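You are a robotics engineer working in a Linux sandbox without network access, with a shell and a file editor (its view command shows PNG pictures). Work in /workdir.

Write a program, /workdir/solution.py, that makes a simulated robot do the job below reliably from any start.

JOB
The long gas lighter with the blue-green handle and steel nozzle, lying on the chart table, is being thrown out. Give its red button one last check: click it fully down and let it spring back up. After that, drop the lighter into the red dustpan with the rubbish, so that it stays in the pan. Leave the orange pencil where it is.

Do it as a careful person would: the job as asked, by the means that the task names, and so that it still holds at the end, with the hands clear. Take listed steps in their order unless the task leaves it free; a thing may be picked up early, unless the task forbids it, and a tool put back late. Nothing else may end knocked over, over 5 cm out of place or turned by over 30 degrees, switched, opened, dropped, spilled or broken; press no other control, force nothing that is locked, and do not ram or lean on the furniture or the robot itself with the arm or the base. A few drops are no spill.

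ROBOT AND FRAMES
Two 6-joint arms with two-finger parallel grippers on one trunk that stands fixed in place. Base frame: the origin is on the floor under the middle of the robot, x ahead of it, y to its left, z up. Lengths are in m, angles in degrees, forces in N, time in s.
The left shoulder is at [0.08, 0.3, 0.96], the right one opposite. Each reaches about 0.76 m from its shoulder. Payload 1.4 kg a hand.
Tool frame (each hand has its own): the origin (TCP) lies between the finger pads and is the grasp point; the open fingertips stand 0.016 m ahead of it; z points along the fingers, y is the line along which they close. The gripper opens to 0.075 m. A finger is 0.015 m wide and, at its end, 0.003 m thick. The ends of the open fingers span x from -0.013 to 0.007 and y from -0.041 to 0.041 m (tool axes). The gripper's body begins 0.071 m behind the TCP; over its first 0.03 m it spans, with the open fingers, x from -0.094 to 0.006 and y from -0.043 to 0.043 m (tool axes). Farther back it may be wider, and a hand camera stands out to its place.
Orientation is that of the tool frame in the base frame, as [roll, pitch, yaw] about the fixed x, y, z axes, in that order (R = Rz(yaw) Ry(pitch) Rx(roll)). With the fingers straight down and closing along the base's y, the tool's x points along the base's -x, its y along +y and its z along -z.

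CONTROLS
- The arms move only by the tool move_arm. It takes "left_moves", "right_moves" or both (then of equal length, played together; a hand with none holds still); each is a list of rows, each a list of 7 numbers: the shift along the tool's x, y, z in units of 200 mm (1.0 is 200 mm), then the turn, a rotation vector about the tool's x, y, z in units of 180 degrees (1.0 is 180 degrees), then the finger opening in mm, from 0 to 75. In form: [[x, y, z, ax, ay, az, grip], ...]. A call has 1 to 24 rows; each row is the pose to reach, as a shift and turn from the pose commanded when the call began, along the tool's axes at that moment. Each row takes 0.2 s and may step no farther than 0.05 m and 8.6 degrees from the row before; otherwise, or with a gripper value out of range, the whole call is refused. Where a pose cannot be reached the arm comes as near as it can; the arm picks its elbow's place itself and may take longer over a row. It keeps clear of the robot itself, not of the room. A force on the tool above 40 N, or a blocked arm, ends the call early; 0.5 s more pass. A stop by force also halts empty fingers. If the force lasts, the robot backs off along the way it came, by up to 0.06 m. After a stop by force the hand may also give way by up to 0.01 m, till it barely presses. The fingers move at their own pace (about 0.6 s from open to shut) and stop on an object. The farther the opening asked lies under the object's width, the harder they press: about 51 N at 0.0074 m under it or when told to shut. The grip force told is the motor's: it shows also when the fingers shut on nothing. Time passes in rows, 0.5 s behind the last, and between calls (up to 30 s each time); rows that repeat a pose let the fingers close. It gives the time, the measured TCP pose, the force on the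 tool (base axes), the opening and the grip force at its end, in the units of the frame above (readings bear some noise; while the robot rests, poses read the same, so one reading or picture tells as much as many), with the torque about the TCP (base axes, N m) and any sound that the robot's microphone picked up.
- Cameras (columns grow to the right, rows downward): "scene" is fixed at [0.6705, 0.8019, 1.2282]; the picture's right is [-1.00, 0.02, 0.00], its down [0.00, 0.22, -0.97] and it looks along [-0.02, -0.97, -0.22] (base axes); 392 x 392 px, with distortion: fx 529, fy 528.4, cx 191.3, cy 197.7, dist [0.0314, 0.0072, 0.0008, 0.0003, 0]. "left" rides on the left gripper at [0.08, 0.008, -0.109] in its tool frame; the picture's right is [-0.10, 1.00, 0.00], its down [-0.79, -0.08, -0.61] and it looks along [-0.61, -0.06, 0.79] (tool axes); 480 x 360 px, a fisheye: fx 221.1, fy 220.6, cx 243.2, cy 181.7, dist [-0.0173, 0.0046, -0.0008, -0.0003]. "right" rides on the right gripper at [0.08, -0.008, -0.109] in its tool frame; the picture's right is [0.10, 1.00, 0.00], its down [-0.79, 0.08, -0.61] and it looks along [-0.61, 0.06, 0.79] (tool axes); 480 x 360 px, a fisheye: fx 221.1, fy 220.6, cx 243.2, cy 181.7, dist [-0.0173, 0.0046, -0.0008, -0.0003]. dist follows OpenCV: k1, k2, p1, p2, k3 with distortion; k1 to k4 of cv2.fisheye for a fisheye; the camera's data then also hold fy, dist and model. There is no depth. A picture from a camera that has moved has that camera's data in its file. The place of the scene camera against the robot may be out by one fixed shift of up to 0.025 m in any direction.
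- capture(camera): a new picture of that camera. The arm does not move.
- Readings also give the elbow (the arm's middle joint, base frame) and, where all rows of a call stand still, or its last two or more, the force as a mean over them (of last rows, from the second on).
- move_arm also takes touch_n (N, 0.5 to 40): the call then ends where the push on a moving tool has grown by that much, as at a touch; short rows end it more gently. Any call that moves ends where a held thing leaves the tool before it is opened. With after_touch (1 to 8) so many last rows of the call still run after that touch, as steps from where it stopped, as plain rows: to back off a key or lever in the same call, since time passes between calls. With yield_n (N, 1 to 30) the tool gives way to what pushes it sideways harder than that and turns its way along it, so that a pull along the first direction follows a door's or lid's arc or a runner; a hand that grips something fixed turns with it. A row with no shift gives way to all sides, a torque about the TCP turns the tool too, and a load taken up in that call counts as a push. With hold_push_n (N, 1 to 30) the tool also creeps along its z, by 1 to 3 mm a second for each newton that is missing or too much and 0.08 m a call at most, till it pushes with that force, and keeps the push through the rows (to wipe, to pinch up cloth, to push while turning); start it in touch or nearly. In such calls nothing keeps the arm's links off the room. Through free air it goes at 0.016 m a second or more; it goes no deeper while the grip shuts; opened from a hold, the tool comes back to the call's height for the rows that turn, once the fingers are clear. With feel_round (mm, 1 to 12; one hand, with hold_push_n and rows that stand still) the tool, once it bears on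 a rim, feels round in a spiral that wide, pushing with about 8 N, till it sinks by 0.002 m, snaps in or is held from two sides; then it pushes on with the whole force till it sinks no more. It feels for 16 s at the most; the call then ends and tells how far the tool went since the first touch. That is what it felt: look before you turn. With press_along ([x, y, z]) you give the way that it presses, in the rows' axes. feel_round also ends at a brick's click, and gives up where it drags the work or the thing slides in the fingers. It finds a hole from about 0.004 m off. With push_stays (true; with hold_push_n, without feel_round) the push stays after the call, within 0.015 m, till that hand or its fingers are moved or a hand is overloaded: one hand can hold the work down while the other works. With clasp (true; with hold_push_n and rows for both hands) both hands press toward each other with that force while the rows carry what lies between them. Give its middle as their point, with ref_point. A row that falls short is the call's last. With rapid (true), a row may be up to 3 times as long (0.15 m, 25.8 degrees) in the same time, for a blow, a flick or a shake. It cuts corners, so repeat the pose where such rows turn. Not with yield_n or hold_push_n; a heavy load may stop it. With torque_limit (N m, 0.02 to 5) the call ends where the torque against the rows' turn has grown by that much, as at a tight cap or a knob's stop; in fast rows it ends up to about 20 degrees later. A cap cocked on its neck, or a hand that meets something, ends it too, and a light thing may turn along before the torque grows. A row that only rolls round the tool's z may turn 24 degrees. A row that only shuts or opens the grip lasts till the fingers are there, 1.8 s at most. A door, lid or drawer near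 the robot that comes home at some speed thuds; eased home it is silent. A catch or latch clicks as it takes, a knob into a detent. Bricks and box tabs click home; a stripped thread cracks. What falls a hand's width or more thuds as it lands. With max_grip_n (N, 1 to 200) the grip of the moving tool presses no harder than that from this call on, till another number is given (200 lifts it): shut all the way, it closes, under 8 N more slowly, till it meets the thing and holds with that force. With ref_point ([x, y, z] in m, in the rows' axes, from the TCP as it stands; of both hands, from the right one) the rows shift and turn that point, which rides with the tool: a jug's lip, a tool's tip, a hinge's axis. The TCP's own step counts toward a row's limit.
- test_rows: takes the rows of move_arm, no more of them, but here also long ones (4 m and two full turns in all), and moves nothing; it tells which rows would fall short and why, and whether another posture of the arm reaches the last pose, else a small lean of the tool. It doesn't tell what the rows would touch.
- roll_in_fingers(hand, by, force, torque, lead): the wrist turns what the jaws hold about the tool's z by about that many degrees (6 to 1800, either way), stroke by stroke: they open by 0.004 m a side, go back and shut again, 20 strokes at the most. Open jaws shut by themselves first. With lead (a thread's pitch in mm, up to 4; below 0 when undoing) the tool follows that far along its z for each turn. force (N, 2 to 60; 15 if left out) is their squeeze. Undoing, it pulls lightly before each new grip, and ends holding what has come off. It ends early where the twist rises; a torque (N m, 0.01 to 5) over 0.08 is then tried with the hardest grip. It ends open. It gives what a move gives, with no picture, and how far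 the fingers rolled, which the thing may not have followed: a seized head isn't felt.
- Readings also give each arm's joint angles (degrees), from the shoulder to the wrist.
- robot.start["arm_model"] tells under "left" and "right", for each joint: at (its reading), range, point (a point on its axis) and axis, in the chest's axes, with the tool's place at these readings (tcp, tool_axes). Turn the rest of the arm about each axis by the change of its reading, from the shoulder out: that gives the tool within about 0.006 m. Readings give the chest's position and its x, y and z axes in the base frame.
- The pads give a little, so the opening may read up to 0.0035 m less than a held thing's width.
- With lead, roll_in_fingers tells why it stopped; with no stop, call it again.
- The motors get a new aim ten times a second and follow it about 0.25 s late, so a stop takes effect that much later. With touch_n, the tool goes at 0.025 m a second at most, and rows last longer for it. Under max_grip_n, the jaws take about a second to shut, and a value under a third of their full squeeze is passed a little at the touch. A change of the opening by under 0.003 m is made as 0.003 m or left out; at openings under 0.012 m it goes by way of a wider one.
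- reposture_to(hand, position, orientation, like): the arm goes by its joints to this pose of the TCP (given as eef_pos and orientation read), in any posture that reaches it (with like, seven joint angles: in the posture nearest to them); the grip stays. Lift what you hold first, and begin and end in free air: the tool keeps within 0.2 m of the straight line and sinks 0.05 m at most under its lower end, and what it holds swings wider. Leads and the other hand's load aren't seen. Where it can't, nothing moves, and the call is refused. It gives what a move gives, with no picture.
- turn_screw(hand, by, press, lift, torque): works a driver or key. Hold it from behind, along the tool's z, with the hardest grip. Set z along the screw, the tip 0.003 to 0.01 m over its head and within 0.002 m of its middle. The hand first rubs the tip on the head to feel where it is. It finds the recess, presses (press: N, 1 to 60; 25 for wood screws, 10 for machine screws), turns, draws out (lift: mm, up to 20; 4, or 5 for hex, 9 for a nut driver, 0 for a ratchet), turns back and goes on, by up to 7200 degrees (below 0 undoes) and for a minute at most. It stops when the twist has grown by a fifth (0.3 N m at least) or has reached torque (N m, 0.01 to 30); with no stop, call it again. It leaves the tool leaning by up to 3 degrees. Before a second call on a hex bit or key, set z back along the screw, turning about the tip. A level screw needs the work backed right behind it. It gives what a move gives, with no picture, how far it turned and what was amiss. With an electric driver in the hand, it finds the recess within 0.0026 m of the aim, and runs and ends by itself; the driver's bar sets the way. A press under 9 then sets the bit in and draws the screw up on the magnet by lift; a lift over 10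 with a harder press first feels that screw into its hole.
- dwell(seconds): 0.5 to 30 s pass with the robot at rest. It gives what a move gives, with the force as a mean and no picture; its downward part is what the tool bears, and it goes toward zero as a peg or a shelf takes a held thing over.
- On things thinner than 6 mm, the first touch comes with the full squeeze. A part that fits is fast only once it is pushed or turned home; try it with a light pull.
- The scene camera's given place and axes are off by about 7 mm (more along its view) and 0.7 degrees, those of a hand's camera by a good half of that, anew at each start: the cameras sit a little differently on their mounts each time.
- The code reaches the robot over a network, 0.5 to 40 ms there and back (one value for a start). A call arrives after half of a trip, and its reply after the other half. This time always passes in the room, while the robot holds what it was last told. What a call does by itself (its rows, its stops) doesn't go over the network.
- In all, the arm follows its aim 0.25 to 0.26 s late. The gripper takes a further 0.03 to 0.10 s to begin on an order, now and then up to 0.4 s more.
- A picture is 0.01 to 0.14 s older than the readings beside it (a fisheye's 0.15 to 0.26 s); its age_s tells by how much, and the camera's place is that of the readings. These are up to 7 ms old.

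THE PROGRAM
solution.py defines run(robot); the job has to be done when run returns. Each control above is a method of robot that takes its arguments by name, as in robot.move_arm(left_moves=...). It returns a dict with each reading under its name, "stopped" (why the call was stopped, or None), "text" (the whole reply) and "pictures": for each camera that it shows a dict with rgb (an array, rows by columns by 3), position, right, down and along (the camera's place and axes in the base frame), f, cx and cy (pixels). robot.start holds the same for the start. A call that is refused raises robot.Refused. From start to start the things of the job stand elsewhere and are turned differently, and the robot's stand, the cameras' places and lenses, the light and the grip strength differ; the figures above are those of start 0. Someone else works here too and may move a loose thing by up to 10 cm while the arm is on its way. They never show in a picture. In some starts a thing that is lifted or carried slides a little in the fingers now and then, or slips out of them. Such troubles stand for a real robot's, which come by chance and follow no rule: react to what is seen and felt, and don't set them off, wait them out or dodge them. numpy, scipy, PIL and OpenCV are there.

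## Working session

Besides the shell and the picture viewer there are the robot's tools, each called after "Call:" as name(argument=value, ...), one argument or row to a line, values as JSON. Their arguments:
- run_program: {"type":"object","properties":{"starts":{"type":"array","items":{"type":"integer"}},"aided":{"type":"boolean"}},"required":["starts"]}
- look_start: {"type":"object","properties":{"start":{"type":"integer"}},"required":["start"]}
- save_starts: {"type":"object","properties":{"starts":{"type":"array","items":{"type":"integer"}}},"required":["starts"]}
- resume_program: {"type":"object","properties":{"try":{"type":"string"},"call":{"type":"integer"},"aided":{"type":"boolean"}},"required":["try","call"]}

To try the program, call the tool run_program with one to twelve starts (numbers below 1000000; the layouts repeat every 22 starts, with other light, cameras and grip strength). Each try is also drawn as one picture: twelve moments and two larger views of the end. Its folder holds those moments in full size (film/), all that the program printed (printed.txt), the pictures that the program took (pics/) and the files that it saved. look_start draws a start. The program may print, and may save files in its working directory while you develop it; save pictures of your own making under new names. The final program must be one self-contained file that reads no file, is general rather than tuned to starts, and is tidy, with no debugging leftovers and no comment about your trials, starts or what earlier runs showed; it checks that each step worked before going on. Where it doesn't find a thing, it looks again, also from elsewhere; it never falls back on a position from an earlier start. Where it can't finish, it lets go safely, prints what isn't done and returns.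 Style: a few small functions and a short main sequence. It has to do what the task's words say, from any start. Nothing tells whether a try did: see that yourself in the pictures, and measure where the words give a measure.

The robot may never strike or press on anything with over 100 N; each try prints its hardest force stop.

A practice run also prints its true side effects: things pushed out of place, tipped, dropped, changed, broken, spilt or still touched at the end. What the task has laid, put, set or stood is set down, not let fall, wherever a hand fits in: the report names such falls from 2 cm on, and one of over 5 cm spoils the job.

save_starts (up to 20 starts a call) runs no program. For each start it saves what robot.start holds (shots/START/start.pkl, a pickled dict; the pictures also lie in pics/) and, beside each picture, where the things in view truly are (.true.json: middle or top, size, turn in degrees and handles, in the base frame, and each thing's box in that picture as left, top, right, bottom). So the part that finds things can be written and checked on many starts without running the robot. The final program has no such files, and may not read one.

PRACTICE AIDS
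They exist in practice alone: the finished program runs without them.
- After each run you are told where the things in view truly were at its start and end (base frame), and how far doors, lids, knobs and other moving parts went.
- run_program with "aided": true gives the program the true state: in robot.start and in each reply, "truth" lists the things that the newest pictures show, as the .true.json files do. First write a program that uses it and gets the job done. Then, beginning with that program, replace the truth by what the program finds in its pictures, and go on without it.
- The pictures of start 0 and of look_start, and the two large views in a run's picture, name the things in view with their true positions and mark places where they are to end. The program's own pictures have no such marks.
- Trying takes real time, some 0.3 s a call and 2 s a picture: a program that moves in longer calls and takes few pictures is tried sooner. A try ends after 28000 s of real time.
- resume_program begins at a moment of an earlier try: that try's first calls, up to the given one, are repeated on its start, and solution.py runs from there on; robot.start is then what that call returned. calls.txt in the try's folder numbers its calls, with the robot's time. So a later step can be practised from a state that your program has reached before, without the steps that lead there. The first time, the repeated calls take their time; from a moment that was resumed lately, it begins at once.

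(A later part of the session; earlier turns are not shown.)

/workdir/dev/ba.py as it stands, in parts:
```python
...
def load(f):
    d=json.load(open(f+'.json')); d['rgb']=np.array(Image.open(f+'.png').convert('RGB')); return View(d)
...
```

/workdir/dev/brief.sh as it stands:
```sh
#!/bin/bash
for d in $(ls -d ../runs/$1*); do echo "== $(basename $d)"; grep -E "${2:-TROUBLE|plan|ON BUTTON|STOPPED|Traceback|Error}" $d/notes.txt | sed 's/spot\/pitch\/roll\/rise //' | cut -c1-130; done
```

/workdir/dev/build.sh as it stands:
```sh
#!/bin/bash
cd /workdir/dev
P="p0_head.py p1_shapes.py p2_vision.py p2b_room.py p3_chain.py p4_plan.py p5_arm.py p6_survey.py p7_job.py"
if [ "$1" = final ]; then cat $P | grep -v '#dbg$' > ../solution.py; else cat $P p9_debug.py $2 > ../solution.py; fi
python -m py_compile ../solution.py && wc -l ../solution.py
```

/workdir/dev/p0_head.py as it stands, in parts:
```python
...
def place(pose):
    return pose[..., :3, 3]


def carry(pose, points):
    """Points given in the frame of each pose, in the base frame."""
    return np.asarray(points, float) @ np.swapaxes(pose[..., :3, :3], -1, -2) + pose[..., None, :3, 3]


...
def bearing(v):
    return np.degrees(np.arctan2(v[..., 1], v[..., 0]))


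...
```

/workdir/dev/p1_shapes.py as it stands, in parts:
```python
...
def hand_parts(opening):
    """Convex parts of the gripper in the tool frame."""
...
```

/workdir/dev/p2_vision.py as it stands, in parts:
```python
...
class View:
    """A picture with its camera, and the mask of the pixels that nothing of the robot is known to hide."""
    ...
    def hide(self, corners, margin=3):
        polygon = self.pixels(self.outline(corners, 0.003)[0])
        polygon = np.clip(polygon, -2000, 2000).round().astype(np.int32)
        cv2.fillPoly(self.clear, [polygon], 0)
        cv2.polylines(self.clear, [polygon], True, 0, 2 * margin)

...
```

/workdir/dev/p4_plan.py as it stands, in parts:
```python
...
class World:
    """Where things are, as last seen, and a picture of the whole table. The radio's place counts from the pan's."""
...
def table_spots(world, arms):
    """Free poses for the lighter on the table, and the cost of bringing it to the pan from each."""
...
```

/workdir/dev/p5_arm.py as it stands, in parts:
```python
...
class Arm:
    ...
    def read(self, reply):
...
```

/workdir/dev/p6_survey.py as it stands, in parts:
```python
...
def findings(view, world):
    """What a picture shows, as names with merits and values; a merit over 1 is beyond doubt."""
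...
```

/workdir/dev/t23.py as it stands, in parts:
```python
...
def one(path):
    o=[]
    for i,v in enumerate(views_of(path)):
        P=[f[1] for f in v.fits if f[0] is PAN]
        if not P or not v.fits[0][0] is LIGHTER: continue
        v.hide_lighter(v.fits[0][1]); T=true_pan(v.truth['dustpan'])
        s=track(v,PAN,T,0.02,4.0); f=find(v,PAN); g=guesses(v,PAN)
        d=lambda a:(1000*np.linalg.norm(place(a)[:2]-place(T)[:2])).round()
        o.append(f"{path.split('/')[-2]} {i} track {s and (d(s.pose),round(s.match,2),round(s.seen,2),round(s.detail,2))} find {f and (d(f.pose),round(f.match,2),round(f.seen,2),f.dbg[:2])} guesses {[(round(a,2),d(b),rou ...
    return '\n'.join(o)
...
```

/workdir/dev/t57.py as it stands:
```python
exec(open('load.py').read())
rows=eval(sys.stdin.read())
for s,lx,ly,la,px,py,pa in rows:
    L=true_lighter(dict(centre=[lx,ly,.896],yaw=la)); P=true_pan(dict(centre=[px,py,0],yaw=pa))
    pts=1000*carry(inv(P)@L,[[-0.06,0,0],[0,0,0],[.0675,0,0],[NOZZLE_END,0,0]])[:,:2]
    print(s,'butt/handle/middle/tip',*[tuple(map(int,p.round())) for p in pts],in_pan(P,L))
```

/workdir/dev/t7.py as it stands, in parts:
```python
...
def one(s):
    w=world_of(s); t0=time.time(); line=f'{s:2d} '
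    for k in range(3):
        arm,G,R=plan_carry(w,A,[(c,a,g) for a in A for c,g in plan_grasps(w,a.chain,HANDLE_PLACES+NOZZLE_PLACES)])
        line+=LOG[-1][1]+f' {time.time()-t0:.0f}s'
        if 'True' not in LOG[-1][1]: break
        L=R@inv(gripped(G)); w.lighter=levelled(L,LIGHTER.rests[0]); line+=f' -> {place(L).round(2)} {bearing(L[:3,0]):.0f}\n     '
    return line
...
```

Call:
run_program(
  starts=[426,448,470,423,445,427,449],
)

```text
start 426: the program ran to its end; ended at 455 s after 250 calls; force stops 0; side effects: none; picture: runs/032_start426/film.png
truly, at the start (base frame, m): lighter button middle [0.576, 0.272, 0.909], slid to -0.0 (shut 0.0, open 0.003); long gas lighter middle [0.544, 0.278, 0.892], turned 169.0 degrees; dustpan middle [0.676, -0.059, 0.912], turned -31.0 degrees; pilot book door latch middle [0.455, -0.208, 0.84], turned to 0.0 degrees (shut 0.0, open 90.0); portable radio middle [0.7, -0.35, 1.015], turned -90.0 degrees; top navigation drawer middle [0.631, 0.06, 0.724], slid to 0.0 (shut 0.0, open 0.336); harbour chart middle [0.65, 0.59, 0.88], its own corners [[0.489, 0.792, 0.88], [0.511, 0.372, 0.88], [0.811, 0.388, 0.881], [0.789, 0.808, 0.88]], 100% lying open; top chart drawer middle [0.628, 0.58, 0.743], slid to 0.0 (shut 0.0, open 0.336); chart pencil middle [0.799, 0.23, 0.884], turned -90.0 degrees; pilot book door middle [0.471, -0.289, 0.476], turned to 0.0 degrees (shut 0.0, open 105.0)
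truly, at the end (base frame, m): lighter button middle [0.729, -0.136, 0.898], slid to -0.0 (shut 0.0, open 0.003); long gas lighter middle [0.755, -0.111, 0.898], turned 16.0 degrees; dustpan middle [0.676, -0.059, 0.912], turned -31.0 degrees; pilot book door latch middle [0.455, -0.208, 0.84], turned to 0.0 degrees (shut 0.0, open 90.0); portable radio middle [0.7, -0.35, 1.015], turned -90.0 degrees
truly, parts that move: lighter button slides from 0 (shut) to 3 (open) mm: -0 at the start, -0 to 3 on the way, -0 at the end; pilot book door latch turns from 0 (shut) to 90 (open) degrees: 0 at the start, 0 to 0 on the way, 0 at the end; top navigation drawer slides from 0 (shut) to 336 (open) mm: 0 at the start, 0 to 0 on the way, 0 at the end; top chart drawer slides from 0 (shut) to 336 (open) mm: 0 at the start, 0 to 0 on the way, 0 at the end; pilot book door turns from 0 (shut) to 105 (open) degrees: 0 at the start, 0 to 0 on the way, 0 at the end; plotter power button slides from 0 (shut) to 3 (open) mm: -0 at the start, -0 to -0 on the way, -0 at the end; plotter mark button slides from 0 (shut) to 3 (open) mm: -0 at the start, -0 to -0 on the way, -0 at the end; plotter clear button slides from 0 (shut) to 3 (open) mm: -0 at the start, -0 to -0 on the way, -0 at the end
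cpu 164

start 448: the program ran to its end; ended at 353 s after 187 calls; force stops 0; side effects: none; picture: runs/032_start448/film.png
truly, at the start (base frame, m): long gas lighter middle [0.544, 0.278, 0.892], turned 169.0 degrees; dustpan middle [0.676, -0.059, 0.912], turned -31.0 degrees; pilot book door latch middle [0.455, -0.208, 0.84], turned to 0.0 degrees (shut 0.0, open 90.0); portable radio middle [0.7, -0.35, 1.015], turned -90.0 degrees; top navigation drawer middle [0.631, 0.06, 0.724], slid to 0.0 (shut 0.0, open 0.336); harbour chart middle [0.65, 0.59, 0.88], its own corners [[0.489, 0.792, 0.88], [0.511, 0.372, 0.88], [0.811, 0.388, 0.881], [0.789, 0.808, 0.88]], 100% lying open; top chart drawer middle [0.628, 0.58, 0.743], slid to 0.0 (shut 0.0, open 0.336); chart pencil middle [0.799, 0.23, 0.884], turned -90.0 degrees; pilot book door middle [0.471, -0.289, 0.476], turned to 0.0 degrees (shut 0.0, open 105.0)
truly, at the end (base frame, m): lighter button middle [0.707, -0.112, 0.913], slid to -0.0 (shut 0.0, open 0.003); long gas lighter middle [0.739, -0.103, 0.896], turned 15.0 degrees; dustpan middle [0.676, -0.059, 0.912], turned -31.0 degrees; pilot book door latch middle [0.455, -0.208, 0.84], turned to 0.0 degrees (shut 0.0, open 90.0); portable radio middle [0.7, -0.35, 1.015], turned -90.0 degrees
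truly, parts that move: pilot book door latch turns from 0 (shut) to 90 (open) degrees: 0 at the start, 0 to 0 on the way, 0 at the end; top navigation drawer slides from 0 (shut) to 336 (open) mm: 0 at the start, 0 to 0 on the way, 0 at the end; top chart drawer slides from 0 (shut) to 336 (open) mm: 0 at the start, 0 to 0 on the way, 0 at the end; pilot book door turns from 0 (shut) to 105 (open) degrees: 0 at the start, 0 to 0 on the way, 0 at the end; lighter button slides from 0 (shut) to 3 (open) mm: -0 at the start, -0 to 3 on the way, -0 at the end; plotter power button slides from 0 (shut) to 3 (open) mm: -0 at the start, -0 to -0 on the way, -0 at the end; plotter mark button slides from 0 (shut) to 3 (open) mm: -0 at the start, -0 to -0 on the way, -0 at the end; plotter clear button slides from 0 (shut) to 3 (open) mm: -0 at the start, -0 to -0 on the way, -0 at the end
cpu 134

start 470: the program ran to its end; ended at 268 s after 153 calls; force stops 0; side effects: none; picture: runs/032_start470/film.png
truly, at the start (base frame, m): lighter button middle [0.576, 0.272, 0.909], slid to -0.0 (shut 0.0, open 0.003); long gas lighter middle [0.544, 0.278, 0.892], turned 169.0 degrees; dustpan middle [0.676, -0.059, 0.912], turned -31.0 degrees; pilot book door latch middle [0.455, -0.208, 0.84], turned to 0.0 degrees (shut 0.0, open 90.0); portable radio middle [0.7, -0.35, 1.015], turned -90.0 degrees; top navigation drawer middle [0.631, 0.06, 0.724], slid to 0.0 (shut 0.0, open 0.336); harbour chart middle [0.65, 0.59, 0.88], its own corners [[0.489, 0.792, 0.88], [0.511, 0.372, 0.88], [0.811, 0.388, 0.881], [0.789, 0.808, 0.88]], 100% lying open; top chart drawer middle [0.628, 0.58, 0.743], slid to 0.0 (shut 0.0, open 0.336); chart pencil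 middle [0.799, 0.23, 0.884], turned -90.0 degrees; pilot book door middle [0.471, -0.289, 0.476], turned to 0.0 degrees (shut 0.0, open 105.0)
truly, at the end (base frame, m): lighter button middle [0.734, -0.129, 0.913], slid to -0.0 (shut 0.0, open 0.003); long gas lighter middle [0.764, -0.116, 0.896], turned 24.0 degrees; dustpan middle [0.676, -0.059, 0.912], turned -31.0 degrees; pilot book door latch middle [0.455, -0.208, 0.84], turned to 0.0 degrees (shut 0.0, open 90.0); portable radio middle [0.7, -0.35, 1.015], turned -90.0 degrees
truly, parts that move: lighter button slides from 0 (shut) to 3 (open) mm: -0 at the start, -0 to 3 on the way, -0 at the end; pilot book door latch turns from 0 (shut) to 90 (open) degrees: 0 at the start, 0 to 0 on the way, 0 at the end; top navigation drawer slides from 0 (shut) to 336 (open) mm: 0 at the start, 0 to 0 on the way, 0 at the end; top chart drawer slides from 0 (shut) to 336 (open) mm: 0 at the start, 0 to 0 on the way, 0 at the end; pilot book door turns from 0 (shut) to 105 (open) degrees: 0 at the start, 0 to 0 on the way, 0 at the end; plotter power button slides from 0 (shut) to 3 (open) mm: -0 at the start, -0 to -0 on the way, -0 at the end; plotter mark button slides from 0 (shut) to 3 (open) mm: -0 at the start, -0 to -0 on the way, -0 at the end; plotter clear button slides from 0 (shut) to 3 (open) mm: -0 at the start, -0 to -0 on the way, -0 at the end
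cpu 87

start 423: the program ran to its end; ended at 121 s after 78 calls; force stops 0; side effects: none; picture: runs/032_start423/film.png
truly, at the start (base frame, m): long gas lighter middle [0.343, 0.589, 0.892], turned -123.0 degrees; dustpan middle [0.576, 0.488, 0.912], turned 62.0 degrees; top navigation drawer middle [0.404, 0.488, 0.724], slid to 0.0 (shut 0.0, open 0.336); harbour chart middle [0.042, 0.877, 0.88], its own corners [[-0.214, 0.906, 0.88], [0.098, 0.625, 0.88], [0.299, 0.848, 0.881], [-0.013, 1.129, 0.88]], 100% lying open; chart pencil middle [0.446, 0.771, 0.884], turned -45.0 degrees; plotter power button middle [0.462, 0.73, 1.15], slid to -0.0 (shut 0.0, open 0.003); plotter mark button middle [0.515, 0.677, 1.15], slid to -0.0 (shut 0.0, open 0.003)
truly, at the end (base frame, m): lighter button middle [0.587, 0.556, 0.913], slid to -0.0 (shut 0.0, open 0.003); long gas lighter middle [0.604, 0.529, 0.896], turned -58.0 degrees; dustpan middle [0.576, 0.488, 0.912], turned 62.0 degrees; plotter clear button middle [0.568, 0.624, 1.15], slid to -0.0 (shut 0.0, open 0.003); plotter mark button middle [0.515, 0.677, 1.15], slid to -0.0 (shut 0.0, open 0.003); plotter power button middle [0.462, 0.73, 1.15], slid to -0.0 (shut 0.0, open 0.003); anchor watch knob middle [0.641, 0.545, 1.28], turned to 0.0 degrees (shut 0.0, open 150.0)
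truly, parts that move: top navigation drawer slides from 0 (shut) to 336 (open) mm: 0 at the start, 0 to 0 on the way, 0 at the end; plotter power button slides from 0 (shut) to 3 (open) mm: -0 at the start, -0 to -0 on the way, -0 at the end; plotter mark button slides from 0 (shut) to 3 (open) mm: -0 at the start, -0 to -0 on the way, -0 at the end; plotter clear button slides from 0 (shut) to 3 (open) mm: -0 at the start, -0 to -0 on the way, -0 at the end; anchor watch knob turns from 0 (shut) to 150 (open) degrees: 0 at the start, 0 to 0 on the way, 0 at the end; echo sounder switch turns from -24 (shut) to 24 (open) degrees: -24 at the start, -24 to -24 on the way, -24 at the end; pilot book door latch turns from 0 (shut) to 90 (open) degrees: 0 at the start, 0 to 0 on the way, 0 at the end; lighter button slides from 0 (shut) to 3 (open) mm: -0 at the start, -0 to 3 on the way, -0 at the end
cpu 27

start 445: the program ran to its end; ended at 152 s after 108 calls; force stops 0; side effects: none; picture: runs/032_start445/film.png
truly, at the start (base frame, m): lighter button middle [0.361, 0.616, 0.909], slid to -0.0 (shut 0.0, open 0.003); long gas lighter middle [0.343, 0.589, 0.892], turned -123.0 degrees; dustpan middle [0.576, 0.488, 0.912], turned 62.0 degrees; top navigation drawer middle [0.404, 0.488, 0.724], slid to 0.0 (shut 0.0, open 0.336); harbour chart middle [0.042, 0.877, 0.88], its own corners [[-0.214, 0.906, 0.88], [0.098, 0.625, 0.88], [0.299, 0.848, 0.881], [-0.013, 1.129, 0.88]], 100% lying open; chart pencil middle [0.446, 0.771, 0.884], turned -45.0 degrees; plotter power button middle [0.462, 0.73, 1.15], slid to -0.0 (shut 0.0, open 0.003); plotter mark button middle [0.515, 0.677, 1.15], slid to -0.0 (shut 0.0, open 0.003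)
truly, at the end (base frame, m): lighter button middle [0.591, 0.559, 0.914], slid to -0.0 (shut 0.0, open 0.003); long gas lighter middle [0.607, 0.532, 0.896], turned -59.0 degrees; dustpan middle [0.576, 0.488, 0.912], turned 62.0 degrees; plotter clear button middle [0.568, 0.624, 1.15], slid to -0.0 (shut 0.0, open 0.003); plotter mark button middle [0.515, 0.677, 1.15], slid to -0.0 (shut 0.0, open 0.003); plotter power button middle [0.462, 0.73, 1.15], slid to -0.0 (shut 0.0, open 0.003); anchor watch knob middle [0.641, 0.545, 1.28], turned to 0.0 degrees (shut 0.0, open 150.0)
truly, parts that move: lighter button slides from 0 (shut) to 3 (open) mm: -0 at the start, -0 to 3 on the way, -0 at the end; top navigation drawer slides from 0 (shut) to 336 (open) mm: 0 at the start, 0 to 0 on the way, 0 at the end; plotter power button slides from 0 (shut) to 3 (open) mm: -0 at the start, -0 to -0 on the way, -0 at the end; plotter mark button slides from 0 (shut) to 3 (open) mm: -0 at the start, -0 to -0 on the way, -0 at the end; plotter clear button slides from 0 (shut) to 3 (open) mm: -0 at the start, -0 to -0 on the way, -0 at the end; print button slides from 0 (shut) to 3 (open) mm: -0 at the start, -0 to -0 on the way, -0 at the end; anchor watch knob turns from 0 (shut) to 150 (open) degrees: 0 at the start, 0 to 0 on the way, 0 at the end; echo sounder switch turns from -24 (shut) to 24 (open) degrees: -24 at the start, -24 to -24 on the way, -24 at the end
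cpu 24

start 427: the program ran to its end; ended at 105 s after 78 calls; force stops 0; side effects: none; picture: runs/032_start427/film.png
truly, at the start (base frame, m): lighter button middle [0.504, 0.138, 0.909], slid to -0.0 (shut 0.0, open 0.003); long gas lighter middle [0.499, 0.17, 0.892], turned 99.0 degrees; dustpan middle [0.699, -0.187, 0.912], turned -173.0 degrees; pilot book door latch middle [0.405, -0.258, 0.84], turned to 0.0 degrees (shut 0.0, open 90.0); portable radio middle [0.65, -0.4, 1.015], turned -90.0 degrees; harbour chart middle [0.6, 0.54, 0.88], its own corners [[0.439, 0.742, 0.88], [0.461, 0.322, 0.88], [0.761, 0.338, 0.881], [0.739, 0.758, 0.88]], 100% lying open; top chart drawer middle [0.578, 0.53, 0.743], slid to 0.0 (shut 0.0, open 0.336); chart pencil middle [0.65, 0.115, 0.884], turned -90.0 degrees; pilot book door middle [0.421, -0.339, 0.476], turned to 0.0 degrees (shut 0.0, open 105.0); top navigation drawer middle [0.581, 0.01, 0.724], slid to 0.0 (shut 0.0, open 0.336)
truly, at the end (base frame, m): lighter button middle [0.628, -0.218, 0.914], slid to -0.0 (shut 0.0, open 0.003); long gas lighter middle [0.643, -0.19, 0.896], turned 63.0 degrees; dustpan middle [0.699, -0.187, 0.912], turned -173.0 degrees; pilot book door latch middle [0.405, -0.258, 0.84], turned to 0.0 degrees (shut 0.0, open 90.0); portable radio middle [0.65, -0.4, 1.015], turned -90.0 degrees; harbour chart middle [0.6, 0.54, 0.88], its own corners [[0.439, 0.742, 0.88], [0.461, 0.322, 0.88], [0.761, 0.338, 0.881], [0.739, 0.758, 0.88]], 100% lying open
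truly, parts that move: lighter button slides from 0 (shut) to 3 (open) mm: -0 at the start, -0 to 3 on the way, -0 at the end; pilot book door latch turns from 0 (shut) to 90 (open) degrees: 0 at the start, 0 to 0 on the way, 0 at the end; top chart drawer slides from 0 (shut) to 336 (open) mm: 0 at the start, 0 to 0 on the way, 0 at the end; pilot book door turns from 0 (shut) to 105 (open) degrees: 0 at the start, 0 to 0 on the way, 0 at the end; top navigation drawer slides from 0 (shut) to 336 (open) mm: 0 at the start, 0 to 0 on the way, 0 at the end; plotter mark button slides from 0 (shut) to 3 (open) mm: -0 at the start, -0 to -0 on the way, -0 at the end; plotter power button slides from 0 (shut) to 3 (open) mm: -0 at the start, -0 to -0 on the way, -0 at the end; echo sounder switch turns from -24 (shut) to 24 (open) degrees: -24 at the start, -24 to -24 on the way, -24 at the end
cpu 9

start 449: the program ran to its end; ended at 142 s after 104 calls; force stops 0; side effects: none; picture: runs/032_start449/film.png
truly, at the start (base frame, m): lighter button middle [0.504, 0.138, 0.909], slid to -0.0 (shut 0.0, open 0.003); long gas lighter middle [0.499, 0.17, 0.892], turned 99.0 degrees; dustpan middle [0.699, -0.187, 0.912], turned -173.0 degrees; pilot book door latch middle [0.405, -0.258, 0.84], turned to 0.0 degrees (shut 0.0, open 90.0); portable radio middle [0.65, -0.4, 1.015], turned -90.0 degrees; harbour chart middle [0.6, 0.54, 0.88], its own corners [[0.439, 0.742, 0.88], [0.461, 0.322, 0.88], [0.761, 0.338, 0.881], [0.739, 0.758, 0.88]], 100% lying open; top chart drawer middle [0.578, 0.53, 0.743], slid to 0.0 (shut 0.0, open 0.336); chart pencil middle [0.65, 0.115, 0.884], turned -90.0 degrees; pilot book door middle [0.421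, -0.339, 0.476], turned to 0.0 degrees (shut 0.0, open 105.0); top navigation drawer middle [0.581, 0.01, 0.724], slid to 0.0 (shut 0.0, open 0.336)
truly, at the end (base frame, m): lighter button middle [0.647, -0.172, 0.913], slid to -0.0 (shut 0.0, open 0.003); long gas lighter middle [0.623, -0.193, 0.896], turned -138.0 degrees; dustpan middle [0.699, -0.187, 0.912], turned -173.0 degrees; pilot book door latch middle [0.405, -0.258, 0.84], turned to 0.0 degrees (shut 0.0, open 90.0); portable radio middle [0.65, -0.4, 1.015], turned -90.0 degrees; harbour chart middle [0.6, 0.54, 0.88], its own corners [[0.439, 0.742, 0.88], [0.461, 0.322, 0.88], [0.761, 0.338, 0.881], [0.739, 0.758, 0.88]], 100% lying open
truly, parts that move: lighter button slides from 0 (shut) to 3 (open) mm: -0 at the start, -0 to 3 on the way, -0 at the end; pilot book door latch turns from 0 (shut) to 90 (open) degrees: 0 at the start, 0 to 0 on the way, 0 at the end; top chart drawer slides from 0 (shut) to 336 (open) mm: 0 at the start, 0 to 0 on the way, 0 at the end; pilot book door turns from 0 (shut) to 105 (open) degrees: 0 at the start, 0 to 0 on the way, 0 at the end; top navigation drawer slides from 0 (shut) to 336 (open) mm: 0 at the start, 0 to 0 on the way, 0 at the end; plotter mark button slides from 0 (shut) to 3 (open) mm: -0 at the start, -0 to -0 on the way, -0 at the end; plotter power button slides from 0 (shut) to 3 (open) mm: -0 at the start, -0 to -0 on the way, -0 at the end; plotter clear button slides from 0 (shut) to 3 (open) mm: -0 at the start, -0 to -0 on the way, -0 at the end
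cpu 24
```

```bash
cd /workdir/dev; ./brief.sh 032 'TROUBLE|CARRY|CAUGHT|Traceback' | grep -v " 0 (" | cut -c1-75; cat ../runs/032*/printed.txt | grep -v cpu; echo "[(426,.755,-.111,16,.676,-.059,-31),(448,.739,-.103,15,.676,-.059,-31),(470,.764,-.116,24,.676,-.059,-31),(423,.604,.529,-58,.576,.488,62),(445,.607,.532,-59,.576,.488,62),(427,.643,-.19,63,.699,-.187,-173),(449,.623,-.193,-138,.699,-.187,-173)]" | python t57.py; for s in 426 470; do tail -14 ../runs/032_start$s/notes.txt | grep "CARRY\|^pan\|in pan\|settle" | cut -c1-100; done
```

```text
== 032_start423
CARRY plan left False 10.47 1.56 (5.90 0.00 40.00 14.00) tilts 18.00 43.23 
== 032_start426
CARRY plan left True 20.03 0.93 (18.50 0.00 20.00 6.00) tilts 27.00 33.15 x
CARRY plan left True 20.09 0.34 (19.70 0.00 -10.00 2.00) tilts 7.00 10.00 x
TROUBLE the left arm was stopped (stopped in row 4 (left hand): the held th
CARRY plan left True 20.09 0.33 (19.70 0.00 10.00 2.00) tilts 9.00 13.42 x 
CARRY plan left True 23.13 0.39 (22.70 0.00 10.00 2.00) tilts 7.00 10.00 x 
CARRY plan right False 17.17 6.27 (3.50 -10.00 0.00 10.00) tilts 38.28 46.0
CARRY plan right False 24.48 13.45 (2.10 -10.00 0.00 15.00) tilts 40.95 46.
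== 032_start427
TROUBLE the lighter has moved
CARRY plan right False 5.51 0.93 (4.20 0.00 10.00 10.00) tilts 27.00 28.66 
== 032_start445
TROUBLE the lighter has moved
CARRY plan left False 11.16 1.56 (7.00 0.00 40.00 16.00) tilts 18.00 43.23 
== 032_start448
CARRY plan left True 19.94 0.93 (18.90 0.00 10.00 2.00) tilts 27.00 28.66 x
CARRY plan left True 20.03 0.64 (19.30 0.00 -10.00 2.00) tilts 11.38 13.42 
CARRY plan right False 13.30 6.20 (2.70 0.00 0.00 27.00) tilts 38.28 36.00 
CARRY plan left True 21.94 0.75 (20.60 0.00 30.00 8.00) tilts 19.27 34.55 x
CARRY plan right False 7.46 4.18 (0.80 -10.00 0.00 10.00) tilts 38.28 46.00
TROUBLE the right arm was stopped (stopped in row 2 (right hand): the held 
CARRY plan right False 7.72 1.19 (0.80 -30.00 0.00 28.00) tilts 19.27 48.00
CARRY plan right False 6.09 0.89 (0.80 -30.00 0.00 28.00) tilts 19.27 48.00
== 032_start449
CARRY plan right False 10.00 5.25 (4.20 0.00 20.00 11.00) tilts 38.28 40.52
TROUBLE the lighter is not in the fingers
CARRY plan left False 7.14 1.48 (0.80 -20.00 70.00 24.00) tilts 7.00 71.25 
CARRY plan left False 7.12 1.48 (0.80 -20.00 70.00 24.00) tilts 7.00 71.25 
== 032_start470
CARRY plan left True 20.38 0.93 (19.00 0.00 20.00 6.00) tilts 27.00 33.15 x
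CARRY plan right False 18.19 6.44 (3.50 -10.00 0.00 11.00) tilts 36.58 46.0
TROUBLE something is in the hand's way
CARRY plan right False 18.46 6.67 (3.50 -10.00 0.00 11.00) tilts 36.58 46.0
426 butt/handle/middle/tip (-34, -97) (7, -53) (53, -4) (140, 89) True
448 butt/handle/middle/tip (-53, -97) (-12, -54) (35, -5) (124, 86) True
470 butt/handle/middle/tip (-10, -108) (25, -59) (63, -4) (136, 101) True
423 butt/handle/middle/tip (72, 105) (42, 53) (8, -5) (-56, -116) True
445 butt/handle/middle/tip (78, 103) (47, 51) (12, -7) (-54, -116) True
427 butt/handle/middle/tip (86, 102) (52, 52) (14, -4) (-57, -110) True
449 butt/handle/middle/tip (-70, -76) (-21, -42) (35, -3) (139, 70) True
CARRY plan right False 13.44 0 spot/pitch/roll/rise (1.40 -10.00 0.00 14.00) tilts 33.86 43.86 x -32
in pan [-13.   48.3 132. ] [-70.   -1.9  91. ]
pan 0.76 0.70 [  0.9 -14.3  12.6] [-0.5 -3.6 -0.5]
settle 0 [ -1.4   0.6 -10.7] slack 19 [4.3 1.1 0.4]
settle 1 [-1.7  0.1 -5.5] slack 19 [-12.2  -3.1  -4.8]
settle 0 [-1.6 -1.2 -4.8] slack 19 [3.5 1.2 1.3]
in pan [-17.6  39.7 118. ] [-70.8   0.2  97.2]
in pan [ -6.6  57.1 144.1] [-70.7  -3.   89.6]
CARRY plan right False 12.81 0 spot/pitch/roll/rise (3.50 -10.00 -10.00 14.00) tilts 36.47 47.42 x -
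in pan [  4.7  58.5 132. ] [-76.2  -2.1  99.1]
pan 0.85 0.78 [ -4.3 -18.4   9.4] [-0.9 -4.5 -1.6]
settle 0 [-2.7 -0.4 -5.6] slack 29 [-5.7 -1.6 -1.4]
settle 0 [ 0.8 -0.2 -1.5] slack 29 [3.1 0.4 0.5]
in pan [  2.6  54.5 125.3] [-75.7  -0.9 101.2]
in pan [ 10.4  63.6 136.2] [-80.7  -4.3  99.9]
```

```bash
cd /workdir/dev; grep -n "def mark_table" -A26 p2b_room.py; grep -n "def share" -A10 p2_vision.py; cat > t62.py <<'E'
exec(open('t7.py').read().split("def one(s)")[0])
import pickle
ims=[]
for s in (426,448,470):
    L=pickle.load(open(f'../runs/032_start{s}/log.pkl','rb')); V=[]
    for e in L:
        if e[0]=='note' and e[1].startswith('PRESS'): break
        if e[0]=='view':
            v=View(e[2]); v.pose,v.tool=e[3],e[4]; [v.hide(carry(e[4],p)) for p in hand_parts(e[5])]; V.append(v)
    w=World(); best={}
    for v in V[1:2]+V[3:]:
        for n,m,x in findings(v,w):
            if m>best.get(n,0): best[n]=m; setattr(w,n,x)
    w.edge=w.edge; S,C=table_spots(w,A); ov=w.overview; w.overview=types.SimpleNamespace(share=lambda c,p:np.zeros(p.shape[:-2])); S2,C2=table_spots(w,A)
    f=lambda S,C:[(place(S[k])[:2].round(2).tolist(),round(bearing(S[k][:3,0])),round(C[k],1)) for k in np.flatnonzero(place(S)[:,1]<0)[:3]]
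    print(s,'edge',place(w.edge).round(3),bearing(w.edge[:3,0]).round(),'pan',place(w.pan).round(3),'\n',f(S,C),'\n',f(S2,C2))
E
python t62.py | sed 's/np.float64//g'
```

```text
1:def mark_table(view, things):
2-    """Add masks of the bare table top, known by its tint round the things on it, of clutter and of the redder rim."""
3-    ring = np.vstack([place(thing) + disc(radius, 40) for thing in things for radius in (0.04, 0.08, 0.16)])
4-    tints, clear = view.colour("tint", ring)
5-    wooden = tints[(clear > 0.5) & (np.abs(tints[:, 0] - tints[:, 1] - 0.32) < 0.1) & (tints[:, 0] < 0.86)]
6-    green, blue = np.moveaxis(view.masks["tint"] - np.median(wooden if len(wooden) else tints, 0), -1, 0)
7-    bare = ramp(np.abs(green), 0.065, 0.035) * ramp(np.abs(blue), 0.11, 0.07)
8-    view.masks.update(bare=bare, clutter=cv2.dilate(1 - bare, np.ones((9, 9))),
9-                      rim=ramp(green, -0.02, -0.06) * ramp(blue, -0.02, -0.08))
10-
11-
12-def find_edge(view, things):
13-    """The visible length and the pose of the table's front edge, its x pointing across the table."""
14-    heading, distance = lattice(range(-70, 71, 2), np.arange(0.25, 0.66, 0.005)).T
15-    edges = about("z", heading) @ frame(np.outer(distance, [1, 0, 0]) + TABLE * UP)
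16-    places = carry(inv(edges), [place(thing) for thing in things])
17-    edges = edges @ frame(places.mean(1) * [0, 1, 0])
18-    strip = lattice([0], np.linspace(-0.5, 0.5, 41), [0])[:, None] + lattice((0.006, 0.016, 0.03), [0], [0])
19-    top = view.share("bare", carry(edges[:, None], strip))
20-    rim = view.share("rim", carry(edges[:, None], strip * [-1, 1, 1]))
21-    lengths = (top * rim).mean(-1) * (np.abs(places[..., 0] - 0.22) < 0.23).all(1)
22-    return lengths.max(), edges[lengths.argmax()]
23-
24-
25-def find_radio(view, edge):
26-    """The likeness and the place of the best match for a yellow upright on a dark foot."""
27-    spots = carry(edge, lattice(np.arange(0.1, 0.4, 0.01), np.arange(-0.7, 0.7, 0.01), [0]))
88:    def share(self, name, points):
89-        """The share of each set of points that is seen to have the colour."""
90-        return np.multiply(*self.colour(name, points)).mean(-1)
91-
92-
93-def edges_near(view, pose, part, reach):
94-    """For points on a part's outline: the pixel where its colour really ends, and whether there is such a pixel."""
95-    corners, colour, spacing = part
96-    points, along = view.outline(carry(pose, corners), spacing)
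97-    pixels = view.pixels(points)
98-    normals = unit(view.pixels(points + 1e-4 * along) - pixels)[:, ::-1] * [1, -1]
426 edge [0.471 0.073 0.88 ] 4.0 pan [ 0.726 -0.085  0.88 ] 
 [([0.55, -0.22], 94, (16.4)), ([0.55, -0.22], -86, (17.4)), ([0.55, -0.2], -86, (17.4))] 
 [([0.55, -0.22], 94, (15.3)), ([0.55, -0.22], -86, (15.3)), ([0.55, -0.2], -86, (15.5))]
448 edge [0.456 0.073 0.88 ] 4.0 pan [ 0.716 -0.085  0.88 ] 
 [([0.54, -0.22], 94, (18.2)), ([0.53, -0.1], -86, (24.1)), ([0.53, -0.15], -86, (24.2))] 
 [([0.54, -0.22], 94, (14.4)), ([0.56, -0.22], -71, (14.4)), ([0.54, -0.22], -86, (15.5))]
470 edge [0.461 0.076 0.88 ] 4.0 pan [ 0.725 -0.082  0.88 ] 
 [([0.54, -0.17], -86, (17.3)), ([0.54, -0.22], -86, (17.4)), ([0.54, -0.14], -86, (17.6))] 
 [([0.57, -0.22], -56, (14.8)), ([0.54, -0.17], -86, (15.8)), ([0.54, -0.22], -86, (15.8))]
```

```bash
cd /workdir/dev; ./build.sh final; cmp ../solution.py final_v5.py && echo same; wc -l ../solution.py; python -m py_compile ../solution.py && echo ok; grep -n "dbg\|truth\|open(\|pickle" ../solution.py; ls ../runs | tail -5
```

```text
1283 ../solution.py
same
1283 ../solution.py
ok
032_start427
032_start445
032_start448
032_start449
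032_start470
```

```bash
cd /workdir; sed -n 1,330p solution.py
```

```text
"""Click the gas lighter's button once, then put the lighter into the dustpan.

Things are found by fitting their outlines to camera pictures. Poses are 4 x 4 matrices in the base frame.
"""
import contextlib
import functools
import itertools

import cv2
import numpy as np
from scipy.optimize import least_squares
from scipy.spatial.transform import Rotation

TABLE = 0.88
UP = np.array([0.0, 0.0, 1.0])


class Trouble(Exception):
    """A step could not be done."""


# ---------------------------------------------------------------- geometry

def unit(v):
    return v / np.maximum(np.linalg.norm(v, axis=-1, keepdims=True), 1e-12)


def dot(a, b):
    return (a * b).sum(-1)


def frame(position=(0, 0, 0), turn=(0, 0, 0)):
    """Poses from positions and rotation vectors in degrees."""
    position, turn = np.broadcast_arrays(np.asarray(position, float), np.asarray(turn, float))
    pose = np.zeros(position.shape[:-1] + (4, 4))
    axes = Rotation.from_rotvec(np.radians(turn).reshape(-1, 3)).as_matrix()
    pose[..., :3, :3] = axes.reshape(turn.shape + (3,))
    pose[..., :3, 3] = position
    pose[..., 3, 3] = 1
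    return pose


def about(axis, degrees):
    return frame(turn=np.multiply.outer(degrees, np.eye(3)["xyz".index(axis)]))


def inv(pose):
    return np.linalg.inv(pose)


def place(pose):
    return pose[..., :3, 3]


def carry(pose, points):
    """Points given in the frame of each pose, in the base frame."""
    return np.asarray(points, float) @ np.swapaxes(pose[..., :3, :3], -1, -2) + pose[..., None, :3, 3]


def raised(pose, height):
    return frame(np.multiply.outer(height, UP)) @ pose


def rotvec(pose):
    return np.degrees(Rotation.from_matrix(pose[:3, :3]).as_rotvec())


def alike(pose, other, shift, turn):
    change = inv(pose) @ other
    return np.linalg.norm(place(change)) < shift and np.linalg.norm(rotvec(change)) < turn


def bearing(v):
    return np.degrees(np.arctan2(v[..., 1], v[..., 0]))


def lattice(*axes):
    return np.array(list(itertools.product(*axes)), float)


def ramp(value, low, high):
    return np.clip((value - low) / (high - low), 0, 1)


# ---------------------------------------------------------------- shapes

# The lighter's frame: origin in the middle of the handle, x towards the nozzle, z through the button.
HANDLE = np.array([0.060, 0.014, 0.012])
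BUTTON = np.array([0.035, 0.0, 0.019])
NOZZLE_END, NOZZLE_WIDTH = 0.195, 0.01
# The pan's frame: origin on the table under the middle of the floor, x towards the lip.
PAN_BACK, PAN_KNEE, PAN_STEP, PAN_LIP, PAN_GRIP = -0.086, -0.037, 0.087, 0.130, -0.213
PAN_SIDE, PAN_HEIGHT, PAN_TOP, STEP_HEIGHT = 0.1225, 0.047, 0.064, 0.009
FINGERTIP = np.array([0.001, 0.0, 0.016])


def rounded_box(half, radius):
    ball = unit(lattice([0.01, 0.6, 1], [0.01, 0.6, 1], [0.01, 0.6, 1]))
    return (lattice([-1, 1], [-1, 1], [-1, 1])[:, None] * (half - radius + radius * ball)).reshape(-1, 3)


def disc(radius, count=16):
    angles = np.linspace(0, 2 * np.pi, count, endpoint=False)
    return radius * np.stack([np.cos(angles), np.sin(angles), 0 * angles], -1)


def mirrored(points):
    return np.vstack([points, np.multiply(points, [1, -1, 1])])


NOZZLE = np.vstack([disc(NOZZLE_WIDTH / 2, 8)[:, ::-1] + [x, 0, 0] for x in (HANDLE[0], NOZZLE_END)])


def hand_parts(opening):
    """Convex parts of the gripper in the tool frame."""
    blade = np.array([[0.007, 0.003, 0.016], [-0.005, 0.003, 0.016], [0.007, 0.022, -0.05], [-0.06, 0.022, -0.04],
                      [0.007, 0.022, -0.07], [-0.06, 0.022, -0.07]])
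    root = lattice([-0.094, -0.045], [0.022], [-0.04, -0.07])
    fingers = [(np.vstack([part, part * [1, 0, 1]]) + [0, opening / 2, 0]) * [1, side, 1]
               for part in (blade, root) for side in (1, -1)]
    body = lattice([-0.094, 0.007], [-0.045, 0.045], [-0.06, -0.09])
    barrel = np.vstack([disc(0.03, 8) + [-0.044, 0, z] for z in (-0.09, -0.15, -0.2)])
    return fingers + [body, barrel]


def in_pan(pan, lighter):
    """Whether the handle lies over the pan's floor and the nozzle is not far out."""
    x, y, _ = carry(inv(pan) @ lighter, lattice([-0.025, 0.068, NOZZLE_END], [0], [0])).T
    outside = np.max([PAN_BACK - x, x - [PAN_LIP, PAN_STEP, PAN_LIP], np.abs(y) - PAN_SIDE], 0)
    return (outside < [0, 0, 0.04]).all()


class Thing:
    """What a thing looks like: convex parts with their colours, and weighted probes, the first on what sticks out."""

    def __init__(self, colour, parts, probes, least_score, rests, span):
        self.colour, self.parts, self.least_score, self.rests, self.span = colour, parts, least_score, rests, span
        self.probes = [(np.array(points, float), colour, weight) for points, colour, weight in probes]


LIGHTER = Thing(
    "teal",
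    parts=[(rounded_box(HANDLE, 0.0075), "handle", 0.004),
           (np.vstack([disc(0.008) + BUTTON, disc(0.008) + BUTTON - 0.003 * UP]), "red", 0.003)],
    probes=[(lattice(np.linspace(0.08, 0.18, 6), [0], [0]), "pale", 0.1),
            (lattice(np.linspace(-0.052, 0.018, 8), [-0.007, 0.007], [0]), "closed_teal", 1.0),
            (lattice([0.052], [-0.007, 0.007], [0]), "closed_teal", 0.2),
            (disc(0.003, 4) + BUTTON - 0.002 * UP, "button", 0.3),
            (lattice([-0.05, -0.02, 0.02, 0.05], [-0.03, 0.03], [-0.01]), "teal", -0.6),
            (lattice([-0.08, 0.08], [0], [0]), "teal", -0.4)],
    least_score=0.6,
    rests=[frame([0, 0, HANDLE[2]])] + [frame([0, 0, HANDLE[1]], [roll, 0, 0]) for roll in (90, -90)],
    span=0.03)

PAN = Thing(
    "red",
    parts=[(mirrored([[PAN_BACK, PAN_SIDE, 0], [PAN_BACK, PAN_SIDE, PAN_HEIGHT], [PAN_KNEE, PAN_SIDE, PAN_HEIGHT],
                      [PAN_LIP, PAN_SIDE, 0]]), "pan", 0.008),
           (mirrored([[PAN_STEP, 0.119, STEP_HEIGHT], [PAN_STEP, 0.119, 0.002], [PAN_LIP, 0.12, 0]]), "dark", 0.008)],
    probes=[(lattice(np.linspace(-0.195, -0.105, 5), [0], [0.047]), "red", 0.15),
            (lattice(np.linspace(-0.07, 0.07, 5), np.linspace(-0.105, 0.105, 7), [0.005]), "red", 0.7),
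            (lattice([0.1, 0.118], np.linspace(-0.1, 0.1, 6), [0.004]), "dark", 0.45),
            (lattice([0.1, 0.118, 0.15], np.linspace(-0.1, 0.1, 6), [0.004]), "red", -0.4),
            (lattice([-0.06, 0, 0.06], [-0.15, 0.15], [0.025]), "red", -0.3),
            (lattice([-0.12], [-0.1, -0.05, 0.05, 0.1], [0.04]), "red", -0.3)],
    least_score=0.42,
    rests=[frame()],
    span=0.09)


# ---------------------------------------------------------------- seeing

def colour_masks(rgb):
    """Soft masks, 0 to 1, of the colours that matter, and each pixel's tint."""
    r, g, b = np.moveaxis(cv2.GaussianBlur(rgb, (0, 0), 0.7) + 3, -1, 0)
    brightest = np.maximum(r, g)
    teal = ramp(g / r, 1.1, 1.24) * ramp(b / g, 0.62, 0.74) * ramp(b / g, 1.35, 1.2)
    red = ramp((g - b) / np.maximum(r - b, 1), 0.36, 0.26) * ramp(g / r, 0.75, 0.62)
    pale = ramp((brightest - b) / (brightest + 15), 0.41, 0.28) * (1 - teal)
    dark = pale * ramp(brightest, 175, 140)
    return dict(teal=teal, red=red, pale=pale, dark=dark, tint=np.dstack([g / r, b / r]),
                handle=0.62 * ramp(g / r, 0.76, 0.92) + 0.38 * ramp(g / r, 1.02, 1.3),
                closed_teal=cv2.morphologyEx(teal, cv2.MORPH_CLOSE, np.ones((17, 17))),
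                button=red * ramp(r / g, 1.7, 2.6),
                pan=np.minimum(red + dark, 1),
                yellow=ramp((g - b) / r, 0.42, 0.5) * ramp(g / r, 0.66, 0.72))


def sample(image, pixels):
    flat = np.clip(pixels, -9, 9999).reshape(-1, 2).astype(np.float32)
    rows = np.resize(flat, (len(flat) // 1000 + 1, 1000, 2))
    values = cv2.remap(image, rows, None, cv2.INTER_LINEAR).reshape((-1,) + image.shape[2:])
    return values[:len(flat)].reshape(pixels.shape[:-1] + image.shape[2:])


class View:
    """A picture with its camera, and the mask of the pixels that nothing of the robot is known to hide."""

    def __init__(self, picture):
        self.rgb = np.asarray(picture["rgb"], np.float32)
        self.masks = colour_masks(self.rgb)
        axes = Rotation.from_matrix(np.array([picture[k] for k in ("right", "down", "along")]).T)
        self.pose = frame(picture["position"], np.degrees(axes.as_rotvec()))
        self.focal = np.array([picture["f"], picture.get("fy", picture["f"])])
        self.centre = np.array([picture["cx"], picture["cy"]])
        self.fisheye = picture.get("model") == "fisheye"
        self.bend = [*np.array(picture.get("dist", np.zeros(4)))[3 if self.fisheye else 1::-1], 1]
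        lit = cv2.blur(self.rgb.max(-1), (3, 3)) > 8 if self.fisheye else np.ones(self.rgb.shape[:2])
        self.clear = cv2.erode(lit.astype(np.float32), np.ones((5, 5)), borderValue=0)

    def pixels(self, points):
        v = (points - place(self.pose)) @ self.pose[:3, :3]
        r = np.maximum(np.hypot(v[..., 0], v[..., 1]), 1e-9)
        t = np.arctan2(r, v[..., 2]) if self.fisheye else r / np.maximum(v[..., 2], 1e-6)
        return v[..., :2] * (t * np.polyval(self.bend, np.minimum(t * t, 2)) / r)[..., None] * self.focal + self.centre

    def rays(self, pixels):
        d = (pixels - self.centre) / self.focal
        t = s = np.maximum(np.linalg.norm(d, axis=-1), 1e-9)
        for _ in range(4):
            t = s / np.polyval(self.bend, t * t)
        t = t if self.fisheye else np.arctan(t)
        return np.concatenate([d * (np.sin(t) / s)[..., None], np.cos(t)[..., None]], -1) @ self.pose[:3, :3].T

    def on_level(self, pixels, height):
        rays = self.rays(pixels)
        return place(self.pose) + rays * ((height - self.pose[2, 3]) / np.minimum(rays[..., 2:], -1e-3))

    def outline(self, corners, spacing):
        """Points round the silhouette of a convex body, and the direction of the edge at each."""
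        rays = unit(corners - place(self.pose))
        middle = unit(rays.mean(0))
        across = unit(np.cross(middle, self.pose[:3, 0] + 0.3 * self.pose[:3, 1]))
        flat = rays @ np.stack([across, np.cross(middle, across)], -1) / np.maximum(rays @ middle, 0.02)[:, None]
        ring = corners[cv2.convexHull((1000 * flat).astype(np.float32), returnPoints=False).ravel()]
        edges = np.roll(ring, -1, 0) - ring
        ends = np.cumsum(np.linalg.norm(edges, axis=1))
        steps = np.arange(spacing / 2, ends[-1], spacing)
        which = np.searchsorted(ends, steps)
        along = unit(edges[which])
        return ring[which] + edges[which] - along * (ends[which] - steps)[:, None], along

    def hide(self, corners, margin=3):
        polygon = self.pixels(self.outline(corners, 0.003)[0])
        polygon = np.clip(polygon, -2000, 2000).round().astype(np.int32)
        cv2.fillPoly(self.clear, [polygon], 0)
        cv2.polylines(self.clear, [polygon], True, 0, 2 * margin)

    def hide_lighter(self, pose):
        for part in (LIGHTER.parts[0][0], NOZZLE):
            self.hide(carry(pose, part), 8)

    def colour(self, name, points):
        """The colour's strength at points in space, and whether they are in view."""
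        pixels = self.pixels(points)
        return sample(self.masks[name], pixels), sample(self.clear, pixels)

    def share(self, name, points):
        """The share of each set of points that is seen to have the colour."""
        return np.multiply(*self.colour(name, points)).mean(-1)


def edges_near(view, pose, part, reach):
    """For points on a part's outline: the pixel where its colour really ends, and whether there is such a pixel."""
    corners, colour, spacing = part
    points, along = view.outline(carry(pose, corners), spacing)
    pixels = view.pixels(points)
    normals = unit(view.pixels(points + 1e-4 * along) - pixels)[:, ::-1] * [1, -1]
    steps = np.arange(-reach - 2.5, reach + 2.6, 0.5)
    lines = pixels[:, None] + normals[:, None] * steps[:, None]
    windows = np.lib.stride_tricks.sliding_window_view
    inside, clear = (windows(sample(image, lines), 11, 1) for image in (view.masks[colour], view.clear))
    drop = (inside[..., :5].mean(-1) - inside[..., 6:].mean(-1)) * clear.min(-1)
    best = (drop - 0.25 * np.abs(steps[5:-5]) / reach).argmax(1)
    found = drop[np.arange(len(best)), best] > 0.3
    edge = pixels + normals * steps[5:-5][best, None]
    profile = sample(view.rgb, edge[:, None] + normals[:, None] * np.linspace(-2.5, 2.5, 11)[:, None])
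    contrast = profile[:, :1] - profile[:, -1:]
    share = np.clip(dot(profile - profile[:, -1:], contrast) / (dot(contrast, contrast) + 1), 0, 1)
    edge += normals * (0.5 * share.sum(1) - 2.75)[:, None]
    seen = clear[:, len(steps) // 2 - 5].min(-1) > 0.9
    return carry(inv(pose), points), edge, normals, found & seen, seen


class Sighting:
    """A thing's pose fitted to one picture; `doubt` gives the weighted misfit to what is known beforehand."""

    def __init__(self, view, thing, pose, doubt):
        self.view, self.pose = view, pose
        scale = view.focal[0] / np.linalg.norm(place(pose) - place(view.pose))
        for reach in np.maximum(scale * thing.span * np.array([0.3, 0.25, 0.15, 0.08, 0, 0]), 2.5):
            per_part = [edges_near(view, self.pose, part, reach) for part in thing.parts]
            points, edge, normals, found, seen = (np.concatenate(column) for column in zip(*per_part))

            def miss(step):
                return dot(view.pixels(carry(self.moved(step), points)) - edge, normals)

            def cost(step):
                error = miss(step)[found]
                return np.r_[0.7 * error / (1 + (error / (0.35 * reach)) ** 2) ** 0.35, doubt(self.moved(step))]

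            step = least_squares(cost, np.zeros(6), max_nfev=12).x
            good = found & (np.abs(miss(step)) < 1.3)
            self.pose = self.moved(step)
        self.seen = seen.mean()
        self.match = good.sum() / max(seen.sum(), 1)
        self.detail = good[len(per_part[0][0]):].mean()

    def moved(self, step):
        return self.pose @ frame(step[:3] / 1000, step[3:])


def lying(view, rest, pan):
    """The misfit of a pose to a thing that lies level with the pan, or else with the table as the camera has it."""
    def doubt(pose):
        ground = pose @ inv(rest)
        if pan:
            ground = inv(pan.pose) @ ground
            return np.r_[np.degrees(ground[:2, 2]) / 2, (ground[2, 3] - 0.001) / 0.003]
        height = carry(inv(ground), [place(view.pose)])[0, 2]
        return np.r_[np.degrees(ground[:2, 2]) / 3, (height - view.pose[2, 3] + TABLE) / 0.008]
    return doubt


def levelled(pose, rest):
    return frame([*pose[:2, 3], TABLE], [0, 0, bearing(pose[:3, 0])]) @ rest


def guesses(view, thing):
    """The best coarse poses of a thing on the table: one for each large patch of its colour within reach."""
```

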